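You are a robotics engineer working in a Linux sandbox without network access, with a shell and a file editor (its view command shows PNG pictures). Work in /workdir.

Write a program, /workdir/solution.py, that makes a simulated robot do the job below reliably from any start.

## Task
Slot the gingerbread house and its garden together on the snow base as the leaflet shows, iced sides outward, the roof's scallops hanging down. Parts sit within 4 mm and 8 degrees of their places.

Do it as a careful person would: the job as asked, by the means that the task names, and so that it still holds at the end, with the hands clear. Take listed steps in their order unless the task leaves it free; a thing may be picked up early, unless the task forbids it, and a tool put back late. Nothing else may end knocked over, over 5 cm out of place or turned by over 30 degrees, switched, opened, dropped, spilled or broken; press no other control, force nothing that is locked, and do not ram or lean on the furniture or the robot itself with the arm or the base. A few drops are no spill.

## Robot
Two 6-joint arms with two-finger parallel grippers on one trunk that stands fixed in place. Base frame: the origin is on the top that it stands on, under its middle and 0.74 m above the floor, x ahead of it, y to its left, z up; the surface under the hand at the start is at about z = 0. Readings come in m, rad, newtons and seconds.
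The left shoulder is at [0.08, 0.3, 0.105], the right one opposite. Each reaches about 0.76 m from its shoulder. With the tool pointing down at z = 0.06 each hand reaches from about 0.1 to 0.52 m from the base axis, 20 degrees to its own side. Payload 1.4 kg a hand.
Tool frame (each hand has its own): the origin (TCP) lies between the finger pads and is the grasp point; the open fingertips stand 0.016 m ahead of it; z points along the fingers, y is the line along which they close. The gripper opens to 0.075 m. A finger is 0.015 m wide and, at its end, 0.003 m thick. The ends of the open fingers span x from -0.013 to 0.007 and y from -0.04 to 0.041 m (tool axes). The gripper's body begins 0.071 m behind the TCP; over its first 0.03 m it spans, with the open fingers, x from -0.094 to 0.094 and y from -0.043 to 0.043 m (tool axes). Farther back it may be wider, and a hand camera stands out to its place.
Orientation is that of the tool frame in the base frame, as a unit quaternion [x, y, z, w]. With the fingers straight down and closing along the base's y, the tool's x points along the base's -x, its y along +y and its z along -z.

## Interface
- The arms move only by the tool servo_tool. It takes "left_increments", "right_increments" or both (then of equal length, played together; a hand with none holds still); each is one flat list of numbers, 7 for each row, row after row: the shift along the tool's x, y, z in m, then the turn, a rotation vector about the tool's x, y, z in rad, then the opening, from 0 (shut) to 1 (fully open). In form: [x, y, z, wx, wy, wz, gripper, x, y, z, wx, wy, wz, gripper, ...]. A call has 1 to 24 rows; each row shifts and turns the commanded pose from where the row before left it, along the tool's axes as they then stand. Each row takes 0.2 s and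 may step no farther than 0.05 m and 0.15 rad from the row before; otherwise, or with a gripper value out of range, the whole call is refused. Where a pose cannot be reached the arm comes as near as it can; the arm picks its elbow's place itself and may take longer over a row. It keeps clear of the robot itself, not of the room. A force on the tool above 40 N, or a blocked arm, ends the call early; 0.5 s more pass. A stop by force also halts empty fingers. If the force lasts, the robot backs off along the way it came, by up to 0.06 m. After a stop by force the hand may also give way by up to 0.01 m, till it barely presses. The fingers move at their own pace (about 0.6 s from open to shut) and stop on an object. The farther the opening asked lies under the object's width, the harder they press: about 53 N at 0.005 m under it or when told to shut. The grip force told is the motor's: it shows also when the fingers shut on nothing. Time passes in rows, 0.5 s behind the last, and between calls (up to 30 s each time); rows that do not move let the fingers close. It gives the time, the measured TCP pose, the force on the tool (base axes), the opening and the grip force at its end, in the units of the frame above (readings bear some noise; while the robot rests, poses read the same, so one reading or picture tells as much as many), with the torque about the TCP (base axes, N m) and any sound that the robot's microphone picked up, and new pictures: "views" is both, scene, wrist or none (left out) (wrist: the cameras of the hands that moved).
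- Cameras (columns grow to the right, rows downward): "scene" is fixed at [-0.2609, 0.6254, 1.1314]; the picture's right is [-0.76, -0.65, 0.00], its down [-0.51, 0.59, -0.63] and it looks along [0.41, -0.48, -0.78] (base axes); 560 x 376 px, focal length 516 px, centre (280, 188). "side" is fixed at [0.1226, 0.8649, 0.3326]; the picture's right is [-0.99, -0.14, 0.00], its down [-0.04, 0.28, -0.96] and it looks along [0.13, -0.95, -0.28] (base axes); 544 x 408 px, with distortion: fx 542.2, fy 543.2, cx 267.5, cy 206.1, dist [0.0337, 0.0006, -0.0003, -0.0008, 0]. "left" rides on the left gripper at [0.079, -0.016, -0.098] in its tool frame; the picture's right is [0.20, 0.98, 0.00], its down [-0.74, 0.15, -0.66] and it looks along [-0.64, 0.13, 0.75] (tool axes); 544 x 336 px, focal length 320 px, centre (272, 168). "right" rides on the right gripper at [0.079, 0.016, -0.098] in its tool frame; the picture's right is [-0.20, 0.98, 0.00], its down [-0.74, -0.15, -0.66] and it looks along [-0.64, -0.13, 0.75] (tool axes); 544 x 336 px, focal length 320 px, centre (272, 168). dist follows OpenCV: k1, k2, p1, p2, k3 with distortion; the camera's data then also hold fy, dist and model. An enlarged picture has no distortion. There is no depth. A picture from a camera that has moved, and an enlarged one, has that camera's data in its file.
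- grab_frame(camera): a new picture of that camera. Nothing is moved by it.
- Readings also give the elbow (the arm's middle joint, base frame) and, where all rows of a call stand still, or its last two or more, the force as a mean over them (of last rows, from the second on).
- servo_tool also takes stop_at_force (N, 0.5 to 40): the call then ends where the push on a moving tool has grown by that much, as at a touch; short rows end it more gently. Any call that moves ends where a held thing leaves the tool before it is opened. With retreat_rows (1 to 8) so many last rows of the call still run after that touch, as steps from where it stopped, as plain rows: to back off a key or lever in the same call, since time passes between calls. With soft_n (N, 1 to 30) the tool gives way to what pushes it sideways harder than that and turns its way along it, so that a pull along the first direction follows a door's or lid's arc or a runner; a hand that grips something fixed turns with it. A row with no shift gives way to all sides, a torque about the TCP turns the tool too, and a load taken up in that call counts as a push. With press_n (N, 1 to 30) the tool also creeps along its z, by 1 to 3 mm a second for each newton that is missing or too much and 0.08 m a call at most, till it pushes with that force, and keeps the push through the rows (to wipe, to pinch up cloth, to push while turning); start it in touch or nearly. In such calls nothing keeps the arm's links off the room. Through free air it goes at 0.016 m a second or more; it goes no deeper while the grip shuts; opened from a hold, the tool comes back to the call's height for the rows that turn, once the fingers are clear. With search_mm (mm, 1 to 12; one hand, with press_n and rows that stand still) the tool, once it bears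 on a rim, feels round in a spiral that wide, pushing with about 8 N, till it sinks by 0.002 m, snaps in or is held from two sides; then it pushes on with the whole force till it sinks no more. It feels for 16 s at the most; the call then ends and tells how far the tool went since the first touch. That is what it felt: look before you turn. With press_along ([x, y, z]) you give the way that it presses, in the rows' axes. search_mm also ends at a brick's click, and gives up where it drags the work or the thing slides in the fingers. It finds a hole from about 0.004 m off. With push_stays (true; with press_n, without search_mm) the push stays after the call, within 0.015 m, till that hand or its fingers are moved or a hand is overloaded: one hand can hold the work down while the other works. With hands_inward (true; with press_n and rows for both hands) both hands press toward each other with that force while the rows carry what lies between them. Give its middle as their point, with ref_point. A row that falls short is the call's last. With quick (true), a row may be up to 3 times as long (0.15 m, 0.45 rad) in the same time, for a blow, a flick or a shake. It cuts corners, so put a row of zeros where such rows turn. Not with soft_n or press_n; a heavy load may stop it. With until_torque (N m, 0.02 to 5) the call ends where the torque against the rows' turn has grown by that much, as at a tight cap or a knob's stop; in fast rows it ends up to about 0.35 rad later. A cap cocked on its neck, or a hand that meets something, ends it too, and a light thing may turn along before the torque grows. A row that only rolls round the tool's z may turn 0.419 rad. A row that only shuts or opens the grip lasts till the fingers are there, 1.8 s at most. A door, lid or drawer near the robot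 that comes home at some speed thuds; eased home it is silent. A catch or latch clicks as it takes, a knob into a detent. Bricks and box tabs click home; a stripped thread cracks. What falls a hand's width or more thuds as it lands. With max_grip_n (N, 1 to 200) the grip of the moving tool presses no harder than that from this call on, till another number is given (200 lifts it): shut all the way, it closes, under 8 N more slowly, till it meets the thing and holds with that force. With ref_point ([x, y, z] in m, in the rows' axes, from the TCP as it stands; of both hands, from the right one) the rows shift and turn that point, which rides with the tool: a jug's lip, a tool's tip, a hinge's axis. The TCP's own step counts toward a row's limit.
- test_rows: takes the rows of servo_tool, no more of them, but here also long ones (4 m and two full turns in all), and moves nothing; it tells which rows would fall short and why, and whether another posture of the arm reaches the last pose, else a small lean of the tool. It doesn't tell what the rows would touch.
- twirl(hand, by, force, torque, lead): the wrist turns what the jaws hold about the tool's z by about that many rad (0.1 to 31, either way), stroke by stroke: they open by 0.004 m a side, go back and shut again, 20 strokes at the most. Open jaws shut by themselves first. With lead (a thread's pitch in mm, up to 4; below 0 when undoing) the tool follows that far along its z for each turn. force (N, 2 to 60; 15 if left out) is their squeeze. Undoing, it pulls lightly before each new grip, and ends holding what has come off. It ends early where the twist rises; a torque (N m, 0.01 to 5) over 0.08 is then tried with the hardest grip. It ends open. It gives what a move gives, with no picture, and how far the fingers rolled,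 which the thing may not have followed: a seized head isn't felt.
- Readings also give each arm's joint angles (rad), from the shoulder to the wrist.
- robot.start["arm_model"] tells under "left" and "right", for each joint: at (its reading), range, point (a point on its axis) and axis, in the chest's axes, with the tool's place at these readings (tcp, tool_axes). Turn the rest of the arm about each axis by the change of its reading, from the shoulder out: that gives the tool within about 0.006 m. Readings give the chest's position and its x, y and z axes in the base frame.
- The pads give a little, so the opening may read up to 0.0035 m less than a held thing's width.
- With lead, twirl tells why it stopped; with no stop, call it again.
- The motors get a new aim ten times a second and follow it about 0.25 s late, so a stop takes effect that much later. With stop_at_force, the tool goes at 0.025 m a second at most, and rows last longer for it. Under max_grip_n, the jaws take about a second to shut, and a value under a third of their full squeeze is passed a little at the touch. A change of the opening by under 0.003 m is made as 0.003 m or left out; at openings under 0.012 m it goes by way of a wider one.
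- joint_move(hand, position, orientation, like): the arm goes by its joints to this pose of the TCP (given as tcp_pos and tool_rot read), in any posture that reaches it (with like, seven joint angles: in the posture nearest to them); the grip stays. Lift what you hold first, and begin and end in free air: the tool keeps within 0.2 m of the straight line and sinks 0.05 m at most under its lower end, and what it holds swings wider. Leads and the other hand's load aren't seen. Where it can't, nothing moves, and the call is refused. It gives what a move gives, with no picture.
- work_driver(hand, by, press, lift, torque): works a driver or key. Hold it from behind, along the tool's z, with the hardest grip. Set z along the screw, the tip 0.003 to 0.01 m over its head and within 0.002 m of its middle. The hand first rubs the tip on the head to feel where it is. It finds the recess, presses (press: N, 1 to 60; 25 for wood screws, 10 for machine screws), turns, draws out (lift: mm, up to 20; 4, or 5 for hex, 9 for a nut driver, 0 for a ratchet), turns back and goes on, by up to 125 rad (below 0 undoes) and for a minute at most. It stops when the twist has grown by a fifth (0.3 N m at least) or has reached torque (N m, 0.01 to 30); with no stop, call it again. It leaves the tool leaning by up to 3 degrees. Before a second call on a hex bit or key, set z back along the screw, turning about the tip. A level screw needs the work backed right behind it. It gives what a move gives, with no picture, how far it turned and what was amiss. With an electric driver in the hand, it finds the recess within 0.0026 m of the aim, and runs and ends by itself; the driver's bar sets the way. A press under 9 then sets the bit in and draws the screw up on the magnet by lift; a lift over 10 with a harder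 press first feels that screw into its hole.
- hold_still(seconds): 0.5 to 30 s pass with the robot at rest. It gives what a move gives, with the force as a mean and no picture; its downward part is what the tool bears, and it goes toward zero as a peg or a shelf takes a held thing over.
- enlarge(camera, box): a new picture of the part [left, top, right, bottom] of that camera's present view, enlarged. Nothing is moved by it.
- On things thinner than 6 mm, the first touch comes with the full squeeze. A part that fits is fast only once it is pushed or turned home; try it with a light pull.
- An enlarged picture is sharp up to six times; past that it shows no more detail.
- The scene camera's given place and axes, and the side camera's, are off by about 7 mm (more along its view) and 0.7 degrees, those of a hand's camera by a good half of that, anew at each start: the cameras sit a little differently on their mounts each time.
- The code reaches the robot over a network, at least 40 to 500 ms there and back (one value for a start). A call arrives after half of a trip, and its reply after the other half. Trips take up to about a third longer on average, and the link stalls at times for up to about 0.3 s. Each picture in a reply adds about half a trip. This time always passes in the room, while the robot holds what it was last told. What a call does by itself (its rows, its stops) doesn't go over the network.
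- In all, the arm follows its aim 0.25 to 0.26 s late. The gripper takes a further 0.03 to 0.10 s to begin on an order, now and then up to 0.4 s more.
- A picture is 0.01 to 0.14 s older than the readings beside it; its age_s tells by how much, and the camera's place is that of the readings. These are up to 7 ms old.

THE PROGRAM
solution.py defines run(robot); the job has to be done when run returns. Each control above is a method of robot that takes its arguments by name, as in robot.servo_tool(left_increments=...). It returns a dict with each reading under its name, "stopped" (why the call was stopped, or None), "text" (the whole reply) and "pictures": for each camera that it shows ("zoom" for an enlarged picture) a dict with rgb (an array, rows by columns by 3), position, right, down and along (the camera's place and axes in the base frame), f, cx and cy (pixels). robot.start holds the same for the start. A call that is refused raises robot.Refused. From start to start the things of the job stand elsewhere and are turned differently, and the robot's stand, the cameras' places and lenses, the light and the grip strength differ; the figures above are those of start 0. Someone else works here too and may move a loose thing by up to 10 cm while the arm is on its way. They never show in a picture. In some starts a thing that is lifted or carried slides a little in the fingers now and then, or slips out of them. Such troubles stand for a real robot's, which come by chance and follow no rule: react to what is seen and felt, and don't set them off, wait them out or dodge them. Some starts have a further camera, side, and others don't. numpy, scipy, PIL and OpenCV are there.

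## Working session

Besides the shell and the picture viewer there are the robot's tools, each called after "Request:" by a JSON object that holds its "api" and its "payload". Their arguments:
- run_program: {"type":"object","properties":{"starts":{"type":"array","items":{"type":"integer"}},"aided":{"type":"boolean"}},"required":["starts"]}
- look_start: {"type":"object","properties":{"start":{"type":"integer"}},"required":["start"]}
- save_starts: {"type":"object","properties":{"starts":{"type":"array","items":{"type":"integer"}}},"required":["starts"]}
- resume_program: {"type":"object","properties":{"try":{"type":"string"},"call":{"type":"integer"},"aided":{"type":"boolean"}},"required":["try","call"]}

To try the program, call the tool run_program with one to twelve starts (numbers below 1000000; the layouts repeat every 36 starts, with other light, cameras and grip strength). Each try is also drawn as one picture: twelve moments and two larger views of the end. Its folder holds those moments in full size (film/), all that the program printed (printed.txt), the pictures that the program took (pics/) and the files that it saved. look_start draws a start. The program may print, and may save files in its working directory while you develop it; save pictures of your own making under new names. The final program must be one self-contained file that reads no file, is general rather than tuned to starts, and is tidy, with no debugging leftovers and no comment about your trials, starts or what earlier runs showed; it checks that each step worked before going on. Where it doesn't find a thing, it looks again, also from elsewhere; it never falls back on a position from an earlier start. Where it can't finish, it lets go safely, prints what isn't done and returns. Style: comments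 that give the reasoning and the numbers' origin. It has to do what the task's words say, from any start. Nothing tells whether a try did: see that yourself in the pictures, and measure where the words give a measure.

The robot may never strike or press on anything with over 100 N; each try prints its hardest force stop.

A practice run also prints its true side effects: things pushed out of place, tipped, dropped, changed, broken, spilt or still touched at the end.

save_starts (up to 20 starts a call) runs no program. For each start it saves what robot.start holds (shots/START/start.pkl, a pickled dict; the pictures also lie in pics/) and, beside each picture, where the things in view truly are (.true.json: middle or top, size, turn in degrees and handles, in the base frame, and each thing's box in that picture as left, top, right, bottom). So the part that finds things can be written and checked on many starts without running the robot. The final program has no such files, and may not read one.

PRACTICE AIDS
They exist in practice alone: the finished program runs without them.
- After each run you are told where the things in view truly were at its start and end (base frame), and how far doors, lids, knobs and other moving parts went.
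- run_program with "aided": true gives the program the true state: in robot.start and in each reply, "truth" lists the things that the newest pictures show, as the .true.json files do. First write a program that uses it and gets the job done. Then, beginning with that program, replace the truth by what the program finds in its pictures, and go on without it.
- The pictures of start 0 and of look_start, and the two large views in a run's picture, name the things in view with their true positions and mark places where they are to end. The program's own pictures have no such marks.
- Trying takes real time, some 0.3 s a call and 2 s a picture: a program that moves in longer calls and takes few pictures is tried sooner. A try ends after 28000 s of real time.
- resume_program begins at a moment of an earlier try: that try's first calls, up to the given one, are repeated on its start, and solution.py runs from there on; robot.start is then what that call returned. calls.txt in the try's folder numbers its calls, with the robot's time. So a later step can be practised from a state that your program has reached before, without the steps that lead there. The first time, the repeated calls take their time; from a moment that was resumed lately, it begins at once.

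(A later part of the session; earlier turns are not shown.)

Request:
{"api": "run_program", "payload": {"starts": [11,4]}}

```text
start 11: the program ran to its end; ended at 207 s after 164 calls; force stops 0; side effects: gb wall0 broken; gb wall1 broken; gb roof0 broken; picture: runs/024_start11/film.png
truly, at the start (base frame, m): gingerbread side wall middle [0.24, 0.25, 0.047], turned -90.0 degrees; gingerbread side wall middle [0.31, 0.25, 0.047], turned -90.0 degrees; gingerbread door gable middle [0.4, -0.2, 0.071], turned -90.0 degrees; gingerbread window gable middle [0.475, -0.2, 0.071], turned -90.0 degrees; gingerbread roof panel middle [0.39, 0.25, 0.045], turned -90.0 degrees; gingerbread roof panel middle [0.465, 0.25, 0.045], turned -90.0 degrees; gingerbread ridge strip middle [0.3, 0.392, 0.026], turned -90.0 degrees; gingerbread chimney middle [0.405, -0.424, 0.01], turned 173.0 degrees; gumdrop middle [0.486, -0.404, 0.011], turned -45.0 degrees; peppermint stick middle [0.385, -0.345, 0.042], turned -90.0 degrees; gingerbread fence middle [0.24, -0.155, 0.03], turned -90.0 degrees; gumdrop middle [0.271, -0.27, 0.02], turned 141.0 degrees; peppermint stick middle [0.455, -0.345, 0.042], turned -90.0 degrees; gingerbread fence middle [0.24, -0.245, 0.03], turned -90.0 degrees; gingerbread fir tree middle [0.32, -0.155, 0.05], turned -90.0 degrees; gingerbread man middle [0.32, -0.24, 0.047], turned -90.0 degrees
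truly, at the end (base frame, m): gingerbread side wall middle [7.451, 6.25, -60.705], turned -90.0 degrees; gingerbread side wall middle [7.449, 5.25, -60.705], turned -90.0 degrees; gingerbread door gable middle [0.4, -0.2, 0.071], turned -90.0 degrees; gingerbread window gable middle [0.475, -0.2, 0.071], turned -90.0 degrees; gingerbread roof panel middle [7.45, 2.25, -60.707], turned -90.0 degrees; gingerbread roof panel middle [0.465, 0.25, 0.045], turned -90.0 degrees; gingerbread ridge strip middle [0.3, 0.392, 0.026], turned -90.0 degrees; gingerbread chimney middle [0.405, -0.424, 0.01], turned 173.0 degrees; gumdrop middle [0.486, -0.404, 0.011], turned -45.0 degrees; peppermint stick middle [0.385, -0.345, 0.042], turned -90.0 degrees; gingerbread fence middle [0.24, -0.155, 0.03], turned -90.0 degrees; gumdrop middle [0.271, -0.27, 0.02], turned 141.0 degrees; peppermint stick middle [0.455, -0.345, 0.042], turned -90.0 degrees; gingerbread fence middle [0.24, -0.245, 0.03], turned -90.0 degrees; gingerbread fir tree middle [0.32, -0.155, 0.05], turned -90.0 degrees; gingerbread man middle [0.32, -0.24, 0.047], turned -90.0 degrees
y", line 1347, in main
    test(L,P[3],G,14,[(200,14,6.9)]*25)
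    ~~~~^^^^^^^^^^^^^^^^^^^^^^^^^^^^^^^
  File "solution.py", line 1331, in test
    cell.fit([cell.picture(A.hand)]);A.slide(part.T@G@shift(0,0,-.035));cell.fit([cell.picture(A.hand)])
                                     ~~~~~~~^^^^^^^^^^^^^^^^^^^^^^^^^^^
  File "solution.py", line 889, in slide
    return self.trace(between(self.tool(), T, count), **options)
           ~~~~~~~~~~^^^^^^^^^^^^^^^^^^^^^^^^^^^^^^^^^^^^^^^^^^^
  File "solution.py", line 894, in trace
    raise Stopped('out of reach')
<run_path>.Stopped: out of reach

start 4: the program ran to its end; ended at 203 s after 153 calls; force stops 0; side effects: gb wall0 broken; gb wall1 broken; gb roof0 broken; gb roof1 broken; gb ridge broken; picture: runs/024_start4/film.png
truly, at the start (base frame, m): gingerbread side wall middle [0.24, 0.25, 0.047], turned -90.0 degrees; gingerbread side wall middle [0.31, 0.25, 0.047], turned -90.0 degrees; gingerbread door gable middle [0.4, -0.2, 0.071], turned -90.0 degrees; gingerbread window gable middle [0.475, -0.2, 0.071], turned -90.0 degrees; gingerbread roof panel middle [0.39, 0.25, 0.045], turned -90.0 degrees; gingerbread roof panel middle [0.465, 0.25, 0.045], turned -90.0 degrees; gingerbread ridge strip middle [0.3, 0.392, 0.026], turned -90.0 degrees; gingerbread chimney middle [0.276, -0.197, 0.027], turned 73.0 degrees; gumdrop middle [0.372, -0.219, 0.02], turned -154.0 degrees; peppermint stick middle [0.385, -0.345, 0.042], turned -90.0 degrees; gingerbread fence middle [0.24, -0.155, 0.03], turned -90.0 degrees; gumdrop middle [0.291, -0.29, 0.02], turned -116.0 degrees; peppermint stick middle [0.455, -0.345, 0.042], turned -90.0 degrees; gingerbread fence middle [0.24, -0.245, 0.03], turned -90.0 degrees; gingerbread fir tree middle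 [0.32, -0.155, 0.05], turned -90.0 degrees; gingerbread man middle [0.32, -0.24, 0.047], turned -90.0 degrees
truly, at the end (base frame, m): gingerbread side wall middle [7.45, 6.25, -60.705], turned -90.0 degrees; gingerbread side wall middle [7.45, 5.25, -60.705], turned -90.0 degrees; gingerbread door gable middle [0.4, -0.2, 0.071], turned -90.0 degrees; gingerbread window gable middle [0.475, -0.2, 0.071], turned -90.0 degrees; gingerbread roof panel middle [7.45, 2.25, -60.707], turned -90.0 degrees; gingerbread roof panel middle [0.466, 0.25, 0.045], turned -90.0 degrees; gingerbread ridge strip middle [0.3, 0.392, 0.026], turned -90.0 degrees; gingerbread chimney middle [0.276, -0.197, 0.027], turned 73.0 degrees; gumdrop middle [0.372, -0.219, 0.02], turned -154.0 degrees; peppermint stick middle [0.385, -0.345, 0.042], turned -90.0 degrees; gingerbread fence middle [0.24, -0.155, 0.03], turned -90.0 degrees; gumdrop middle [0.291, -0.29, 0.02], turned -116.0 degrees; peppermint stick middle [0.455, -0.345, 0.042], turned -90.0 degrees; gingerbread fence middle [0.24, -0.245, 0.03], turned -90.0 degrees; gingerbread fir tree middle [0.32, -0.155, 0.05], turned -90.0 degrees; gingerbread man middle [0.32, -0.24, 0.047], turned -90.0 degrees
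```

```bash
cd /workdir/runs/; for d in 024*; do grep -v "^right\|^chest\|fit\| sd \|^ " $d/log.txt | cut -c1-650; done
```

```text
[16 19] wall miss [-0.2  0.5 -0.8 -2.1 -2.   0.3]
[56 79] REPLY None ['heard: crash']
[56 79] (200, 10.3, 7.1) 7.1/1.2 6.9/3.2 7.7/0.0 7.4/1.6 7.7/0.1 7.1/3.0 7.0/3.8 7.6/0.1 7.3/1.9 6.9/3.3 7.0/2.7 7.7/0.1 8.0/0.0
[67 91] wall miss [ 0.5  0.5 -0.6 -2.7  1.9  2. ]
[128 193] REPLY None ['heard: crash']
[128 193] (200, 10.1, 6.9) 7.1/0.2 6.9/3.6 7.0/2.7 7.7/0.1 7.1/0.4 6.9/4.2 7.6/0.1 7.3/0.9 7.0/1.6 7.0/1.2 7.1/1.5 7.1/0.0 6.9/2.9 7.6/0.1 6.9/1.9 7.6/0.0 7.8/0.0 7.6/0.1 6.9/4.3 2.8/6.1
[137 203] roof miss [-0.1  0.5 -0.2 -0.1 -1.5  1.5]
[159 246] REPLY None ['heard: crash']
[159 246] (200, 9.9, 6.7) 6.9/5.6 6.9/2.4 6.9/6.0 7.4/0.0 7.0/1.1 7.0/0.8 6.0/0.1
[164 258] Traceback (most recent call last):
<run_path>.Stopped: out of reach

[16 20] wall miss [ 0.4  0.1 -0.5 -3.7 -0.2  1.4]
[35 50] REPLY None ['heard: crash']
[35 50] (200, 10.3, 7.1) 7.5/0.1 7.0/1.5 7.3/1.8 7.0/2.2 6.8/3.2 7.9/0.1
[47 64] wall miss [ 0.5  0.3 -0.  -1.4  4.3 -0.1]
[69 106] REPLY None ['heard: crash']
[69 106] (200, 10.1, 6.9) 6.8/4.3 7.0/2.4 6.8/3.7 7.7/0.2 7.0/1.1 6.8/4.1 5.9/0.1
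[79 116] roof miss [ 0.2  0.5  0.1 -2.7  3.5  1.5]
[86 127] REPLY None ['heard: crash']
[86 127] (200, 9.9, 6.7) 6.8/4.8 5.9/0.0
[100 141] roof miss [  0.5   1.6  -2.7 -10.7  -1.2  -1.6]
[107 150] REPLY None ['heard: crash']
[107 150] (200, 14, 6.9) 6.8/5.1 6.4/35.7
[117 165] ridge miss [-0.4 -0.4 -0.6 -2.6 -2.6 -1.9]
[151 203] REPLY stopped in row 1 (left hand): the held thing left the tool; the commanded pose is now the measured one ['heard: crash']
[151 203] (200, np.float64(39.5), np.float64(36.4)) 36.4>36.3/0.1 36.3>36.3/0.0 36.2>36.3/0.0 36.1>36.3/0.0 36>36.3/0.0 35.9>36.3/0.0 35.8>35.9/3.1 35.7>36.1/1.0 35.6>36.1/0.4 35.5>35.9/4.2 35.4>35.2/50.9
```

```bash
cd /workdir; ls dev runs; wc -l dev/*.py
```

```text
dev:
arm.py
build.py
cell.py
dbg.py
kin.py
model.py
old
plan.py
sh.py
shape.py
t.py
v.py
vision.py
x.py

runs:
002_start1
003_start0
005_start11
006_start11
007_start11
008_start11
008_start18
009_start11
010_start0
010_start11
011_start0
012_start0
013_start0
014_start0
015_start0
016_start0
017_start0
018_start0
019_start0
020_start0
021_start0
022_start0
023_start11
023_start4
024_start11
024_start4
  197 dev/arm.py
   14 dev/build.py
  180 dev/cell.py
   73 dev/dbg.py
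  111 dev/kin.py
  122 dev/model.py
  145 dev/plan.py
    8 dev/sh.py
  177 dev/shape.py
   12 dev/t.py
   49 dev/v.py
  311 dev/vision.py
   32 dev/x.py
 1431 total
```

```bash
cd /workdir/dev; cat kin.py arm.py
```

```text
import cv2
import numpy as np
from scipy.spatial.transform import Rotation as Rot
#--
# ---------------------------------------------------------------------------------------------------------------
# Poses (4 x 4 matrices, also in stacks) and the arm's kinematics. The link lengths are those of arm_model.
# ---------------------------------------------------------------------------------------------------------------
SIDE = {'left': 1, 'right': -1}
DOWN = np.diag([-1.0, 1.0, -1.0, 1.0])  # the tool pointing down and closing along y
LOW = np.array([-2.583, -1.536, 0.035, -1.536, 0.035, -2.059])
HIGH = np.array([3.019, 2.059, 3.054, 1.536, 3.107, 2.059])
UPPER_ARM, FOREARM, WRIST, HAND = 0.264, np.array([0.245, 0, 0.06]), 0.074, np.array([-0.044, 0, -0.1663])


def shift(x, y=None, z=None):
    p = np.asarray(x if y is None else (x, y, z), float)
    T = np.tile(np.eye(4), p.shape[:-1] + (1, 1))
    T[..., :3, 3] = p
    return T


def turn(axis, angle):
    """A turn about x (0), y (1) or z (2)."""
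    T = np.tile(np.eye(4), np.shape(angle) + (1, 1))
    i, j = (axis + 1) % 3, (axis + 2) % 3
    T[..., i, i] = T[..., j, j] = np.cos(angle)
    T[..., j, i] = np.sin(angle)
    T[..., i, j] = -T[..., j, i]
    return T


def pose(R, p=(0, 0, 0)):
    T = shift(p)
    T[:3, :3] = R
    return T


def inv(T):
    out = np.array(T)
    out[..., :3, :3] = np.swapaxes(T[..., :3, :3], -1, -2)
    out[..., :3, 3:] = -out[..., :3, :3] @ T[..., :3, 3:]
    return out


def move(T, points):
    moved = np.asarray(points, float) @ np.swapaxes(T[..., :3, :3], -1, -2)
    return moved + (T[..., :3, 3] if np.ndim(points) == 1 else T[..., None, :3, 3])


def screw(v):
    """The pose for a shift v[:3] and a rotation vector v[3:]."""
    return pose(cv2.Rodrigues(np.array(v[3:], float))[0], v[:3])


def twist(T):
    return np.concatenate([T[:3, 3], Rot.from_matrix(T[:3, :3]).as_rotvec()])


def adjoint(T):
    R = T[:3, :3]
    return np.block([[R, np.cross(T[:3, 3], R.T).T], [np.zeros((3, 3)), R]])


def about(point, T):
    """The turn T, made about a point."""
    return shift(point) @ T @ shift(-np.asarray(point))


def between(A, B, count):
    """Poses after A up to B, on a straight line and turning evenly."""
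    step = twist(inv(A) @ B)
    return np.array([A @ screw(step * k / count) for k in range(1, count + 1)])


def links(hand, q):
    """The frames of the six joints and of the tool, in the robot's frame."""
    s, q = SIDE[hand], np.moveaxis(np.asarray(q, float), -1, 0)
    frames = [shift(0.06, 0.3 * s, 0.105) @ turn(2, -s * q[0])]
    for step in (shift(0.02, 0, 0) @ turn(1, q[1]), shift(0, 0, UPPER_ARM) @ turn(1, q[2] - np.pi / 2),
                 shift(FOREARM) @ turn(1, q[3] - np.pi / 2), shift(0, 0, -WRIST) @ turn(0, s * (q[4] - np.pi / 2)),
                 turn(2, s * q[5]), shift(HAND) @ DOWN):
        frames.append(frames[-1] @ step)
    return np.stack(frames, -3)


def joint_axes(hand, frames):
    s = SIDE[hand]
    return frames[range(6), :3, (2, 1, 1, 1, 0, 2)] * np.array([-s, 1, 1, 1, s, s])[:, None]


def inverse_kinematics(hand, T):
    """Joint angles for tool poses in the robot's frame, with the elbow up; nan where the arm is too short."""
    s, R = SIDE[hand], (T @ DOWN)[..., :3, :3]
    wrist = T[..., :3, 3] - R @ HAND - (0.06, 0.3 * s, 0.105)
    azimuth = np.arctan2(wrist[..., 1], wrist[..., 0])
    M = turn(2, -azimuth)[..., :3, :3] @ R
    pitch, roll = np.arctan2(M[..., 0, 2], M[..., 2, 2]), np.arctan2(M[..., 1, 0], M[..., 1, 1])
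    out = np.hypot(wrist[..., 0], wrist[..., 1]) - 0.02 + WRIST * np.sin(pitch)
    up = wrist[..., 2] + WRIST * np.cos(pitch)
    reach = np.hypot(out, up)
    cosine = (reach ** 2 + UPPER_ARM ** 2 - FOREARM @ FOREARM) / (2 * reach * UPPER_ARM)
    q2 = np.arctan2(out, up) - np.arccos(np.where(np.abs(cosine) <= 1, cosine, np.nan))
    q3 = np.arctan2(FOREARM[2], FOREARM[0]) + np.pi / 2 - q2 - np.arctan2(up - UPPER_ARM * np.cos(q2), out - UPPER_ARM * np.sin(q2))
    return np.stack([-s * azimuth, q2, q3, pitch + np.pi - q2 - q3,
                     np.pi / 2 - s * np.arcsin(np.clip(M[..., 1, 2], -1, 1)), s * roll], -1)


def slack(q):
    """How far the joints are from their nearest stop. A nearly straight elbow counts as one, as it is weak."""
    room = np.minimum((np.minimum(q - LOW, HIGH - q)).min(-1), q[..., 2] - 0.55)
    return np.nan_to_num(room, nan=-1.0)
from model import *
#--
# ---------------------------------------------------------------------------------------------------------------
# The robot's body, as balls (x, y, z, radius in mm) that were sized from its outline in pictures.
# ---------------------------------------------------------------------------------------------------------------
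LINK_BALLS = np.array([(0, 0, 0, -60, 55), (0, 10, 0, 0, 55)] + [(1, 0, 0, z, 45) for z in (50, 105, 160, 215)]
                      + [(2, 0, 0, 0, 58), (2, 45, 0, 50, 52)] + [(2, x, 0, 60, 42) for x in (100, 150, 200)]
                      + [(3, 0, 0, 0, 48), (3, 35, 0, -30, 45), (3, 68, 0, -74, 44), (4, 0, 0, 0, 44)])


def gripper_balls(hand, opening):
    """The gripper in the tool's frame. The fingers are points on their skin, no farther apart than a part is thick."""
    balls = [(x, y, -83, 25) for x in (-78, -45, -12) for y in (-23, 0, 23)] + [(-44, 0, -135, 36), (-82, 0, -106, 19)]
    balls += [(89, -18 * SIDE[hand], -107, 25)] + [(x, -0.2 * x * SIDE[hand], x / 5 - 130, 14) for x in (0, 20, 40, 60)]
    for z in (16, 11, 5, -2, -10, -19, -29, -40, -52, -64):
        x0, x1, y0, y1 = (np.interp(z, FINGER[:, 0], FINGER[:, k]) for k in range(1, 5))
        for x in np.linspace(x0, x1, int((x1 - x0) / 13) + 2):
            for y in (y0, np.interp(x, (x0, x1), (0.6 * y1, y1))):
                balls += [(x, side * (y + opening * 500), z, 0) for side in (1, -1)]
    return np.array(balls, float) / 1000


def gripper_shape(opening, margin=0.0):
    """What the gripper hides in a picture."""
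    shape = Shape().box(-97, 10, -50, 50, -100, -64, 'unknown').box(-75, -13, -31, 31, -165, -100, 'unknown')
    for side, finger_shape in FINGERS.items():
        for quad in finger_shape.quads:
            shape.face(quad * 1000 + (0, side * opening * 500, 0), 'unknown')
    return shape.done()


LINK_SHAPES = {1: Shape().box(-35, 35, -38, 38, -40, 290, 'unknown').done(),
               2: Shape().box(-40, 250, -35, 35, 0, 95, 'unknown').done(),
               3: Shape().box(-38, 90, -38, 38, -105, 38, 'unknown').done(),
               6: Shape().box(82, 108, -30, 30, -130, -104, 'unknown').box(-15, 85, -18, 18, -135, -115, 'unknown').done()}


class Stopped(Exception):
    """A move or a step did not go as planned."""


class Arm:
    """Moves one arm by its joints and knows where its tool truly is.

    The readings miss the true pose by several degrees. Offsets of the joints, their flex under the arm's weight, their
    play, and offsets of the base and the tool explain that to about 0.4 mm; every picture refines these numbers."""

    # A joint comes to rest this far (rad) short of its command, give or take 0.003.
    FRICTION = np.array([8, 15, 17, 14, 10, 10.5]) / 1000
    PLAY = 0.003
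    # Rows: joint offset (rad), flex (rad per N m), play (rad), base and tool (m, rad).
    GUESS = np.array([[0] * 6, [0, 0.7, 0, 6, 15, 0], [-3, -0.6, -0.4, -0.6, -1, -0.7], [0] * 6, [0] * 6]) / 1000
    DOUBT = np.array([[20, 25, 25, 50, 50, 35], [0, 1, 1, 5, 12, 0], [1, 0.5, 0.5, 0.5, 0.8, 0.8],
                      [12, 12, 5, 15, 15, 15], [1, 1, 1, 6, 6, 6]]) / 1000
    SCATTER = np.diag([0.0004] * 3 + [0.0016] * 3) ** 2
    # Link, mass (kg) and its place: rough figures, since flex is learnt per N m of them.
    MASSES = ((1, 1.3, (0, 0, 0.132)), (2, 1.0, (0.12, 0, 0.05)), (3, 0.85, (0, 0, -0.06)), (5, 0.75, (-0.005, 0, -0.07)))

    def __init__(self, robot, hand):
        self.robot, self.hand, self.stand = robot, hand, np.eye(4)
        self.errors, self.covariance = self.GUESS.copy(), np.diag(self.DOUBT.ravel() ** 2)
        self.eye, self.lens = camera_mount(hand), robot.start['pictures'][hand]
        self.heading, self.play = np.zeros(6), np.zeros(6)
        self.grip, self.held, self.q = 1.0, None, None
        self.read(robot.start)
        self.command = self.measured
        self.body = Thing(hand, gripper_shape(self.opening), self.tool(), rough=True)

    def read(self, reply):
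        """The joint angles are told in steps of 0.1 degrees; the places of tool and elbow (0.1 mm) refine them."""
        hand = self.hand
        q = np.delete(reply[hand + '_joint angles'], 2)
        self.measured = pose(Rot.from_quat(reply[hand + '_tool_rot']).as_matrix(), reply[hand + '_tcp_pos'])
        frames = links(hand, q)
        axes, origins = joint_axes(hand, frames), frames[:, :3, 3]
        J = np.vstack([np.cross(axes, origins[6] - origins[:6]).T * 8, axes.T,
                       np.cross(axes, origins[2] - origins[:6]).T * (8, 8, 0, 0, 0, 0), np.eye(6)])
        miss = np.r_[(self.measured[:3, 3] - origins[6]) * 8, twist(self.measured @ inv(frames[6]))[3:],
                     (reply[hand + '_elbow'] - origins[2]) * 8, np.zeros(6)]
        q = q + np.linalg.lstsq(J, miss, rcond=None)[0]
        if self.q is not None:
            self.play = np.clip(self.play + (q - self.q) / self.PLAY, -1, 1)
        self.q, self.opening, self.force = q, reply[hand + '_opening'], np.array(reply[hand + '_wrist_force'])

    def weight_torques(self, q):
        frames = links(self.hand, q)
        axes, torques = joint_axes(self.hand, frames), np.zeros(6)
        for link, mass, place in self.MASSES:
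            lever = move(frames[link], place) - frames[:link + 1, :3, 3]
            torques[:link + 1] += 9.81 * mass * (axes[:link + 1, 1] * lever[:, 0] - axes[:link + 1, 0] * lever[:, 1])
        return torques

    def frames(self, q):
        """The true frames of joints and tool in the kit's frame, good enough for planning."""
        offset, flex, play, base, tool = self.errors
        frames = self.stand @ screw(base) @ links(self.hand, q + offset + flex * self.weight_torques(self.q))
        frames[..., 6, :, :] = frames[..., 6, :, :] @ screw(tool)
        return frames

    def tool(self, errors=None):
        """The tool's true pose now."""
        offset, flex, play, base, tool = self.errors if errors is None else errors
        true = self.q + offset + flex * self.weight_torques(self.q) + play * self.play
        return self.stand @ screw(base) @ links(self.hand, true)[6] @ screw(tool)

    def joints(self, T):
        """The readings at which the tool is truly at T, leaving the play aside."""
        offset, flex, play, base, tool = self.errors
        q = inverse_kinematics(self.hand, inv(self.stand @ screw(base)) @ T @ inv(screw(tool))) - offset
        return q - flex * self.weight_torques(q if q.ndim == 1 and np.isfinite(q).all() else self.q)

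    def doubt(self):
        """The covariance of the tool's pose, and how that pose depends on the errors."""
        back = inv(self.tool())
        H = np.array([twist(back @ self.tool(self.errors + step.reshape(5, 6))) for step in np.eye(30) * 1e-5]).T / 1e-5
        return H @ self.covariance @ H.T + self.SCATTER, H

    def learn(self, T, covariance):
        """Takes in the tool's pose as a fit found it, which began from tool() and doubt()."""
        before, H = self.doubt()
        gain = self.covariance @ H.T @ np.linalg.inv(before)
        self.errors = self.errors + (gain @ twist(inv(self.tool()) @ T)).reshape(5, 6)
        self.covariance = self.covariance - gain @ (before - covariance) @ gain.T

    def balls(self, q, opening):
        """Middles and radii of the balls that make up the arm at these joint angles."""
        frames, gripper = self.frames(q), gripper_balls(self.hand, opening)
        frame = frames[..., LINK_BALLS[:, 0], :, :]
        arm = (frame[..., :3, :3] @ LINK_BALLS[:, 1:4, None])[..., 0] / 1000 + frame[..., :3, 3]
        return np.concatenate([arm, move(frames[..., 6, :, :], gripper[:, :3])], -2), np.r_[LINK_BALLS[:, 4] / 1000, gripper[:, 3]]

    def send(self, commands, **options):
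        """Plays commanded joint angles, one a row. The robot rounds increments to 4 places, so that is done here too."""
        rows = []
        for q in commands:
            target = links(self.hand, np.clip(q, LOW + 0.01, HIGH - 0.01))[6]
            step = twist(inv(self.command) @ target)
            for T in between(self.command, target, int(max(np.linalg.norm(step[:3]) / 0.048, np.linalg.norm(step[3:]) / 0.145)) + 1):
                row = twist(inv(self.command) @ T).round(4)
                self.command = self.command @ screw(row)
                rows.append([*map(float, row), float(self.grip)])
        for k in range(0, len(rows), 24):
            reply = self.robot.servo_tool(**{self.hand + '_increments': sum(rows[k:k + 24], [])}, **options)
            self.read(reply)
            if reply['stopped'] or 'out of reach' in reply['text']:
                self.command = self.measured
                raise Stopped(reply['stopped'] or 'out of reach')
        return reply

    def follow(self, path, **options):
        """Leads the joints along a path, each command ahead of its joint by the friction."""
        commands, last = [], self.q
        for q in path:
            self.heading = np.where(np.abs(q - last) > 0.0003, np.sign(q - last), self.heading)
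            self.play = np.clip(self.play + (q - last) / self.PLAY, -1, 1)
            commands.append(q + self.FRICTION * self.heading)
            last = q
        self.q = last
        return self.send(commands, **options)

    def slide(self, T, step=0.004, **options):
        """Moves the tool on a straight line, by about `step` a row."""
        way = twist(inv(self.tool()) @ T)
        count = int(max(np.linalg.norm(way[:3]), 0.15 * np.linalg.norm(way[3:])) / step) + 1
        return self.trace(between(self.tool(), T, count), **options)

    def trace(self, poses, **options):
        path = np.array([self.joints(T) for T in poses])
        if slack(path).min() < 0:
            raise Stopped('out of reach')
        way = np.diff(np.vstack([self.q + self.errors[2] * self.play, path]), axis=0)
        play, steps = self.play, []
        for q, step in zip(path, way):
            play = np.where(np.abs(step) > 0.0015, np.sign(step), play)
            steps.append(q - self.errors[2] * play)
        return self.follow(steps, **options)

    def settle(self, T, point, within=0.001, tries=6):
        """Nudges the joints till `point` (in the tool's frame) and the tool's axes are where T puts them.
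        A joint that is right is left slack; one that sticks gets a little more each time."""
        extra = np.zeros(6)
        for k in range(tries + 1):
            miss = twist(inv(self.tool() @ shift(point)) @ T @ shift(point))
            error = self.joints(T) - self.q - self.errors[2] * self.play
            if k == tries or (np.linalg.norm(miss[:3]) < within and np.linalg.norm(miss[3:]) < 8 * within):
                return miss
            way = np.sign(error) * (np.abs(error) > 0.0012)
            before = self.q
            self.send([self.q + (error - self.errors[2] * (way - self.play) + way * (self.FRICTION - 0.001 + extra)) * np.abs(way)])
            extra = np.where((way * (self.q - before) < 0.6 * np.abs(error)) & (way != 0), extra + 0.002, 0)

    def relax(self, **options):
        return self.send([self.q], **options)

    def open_to(self, width, **options):
        self.grip = min(1.0, width / 0.075)
        return self.send([self.q] * 3, **options)
```

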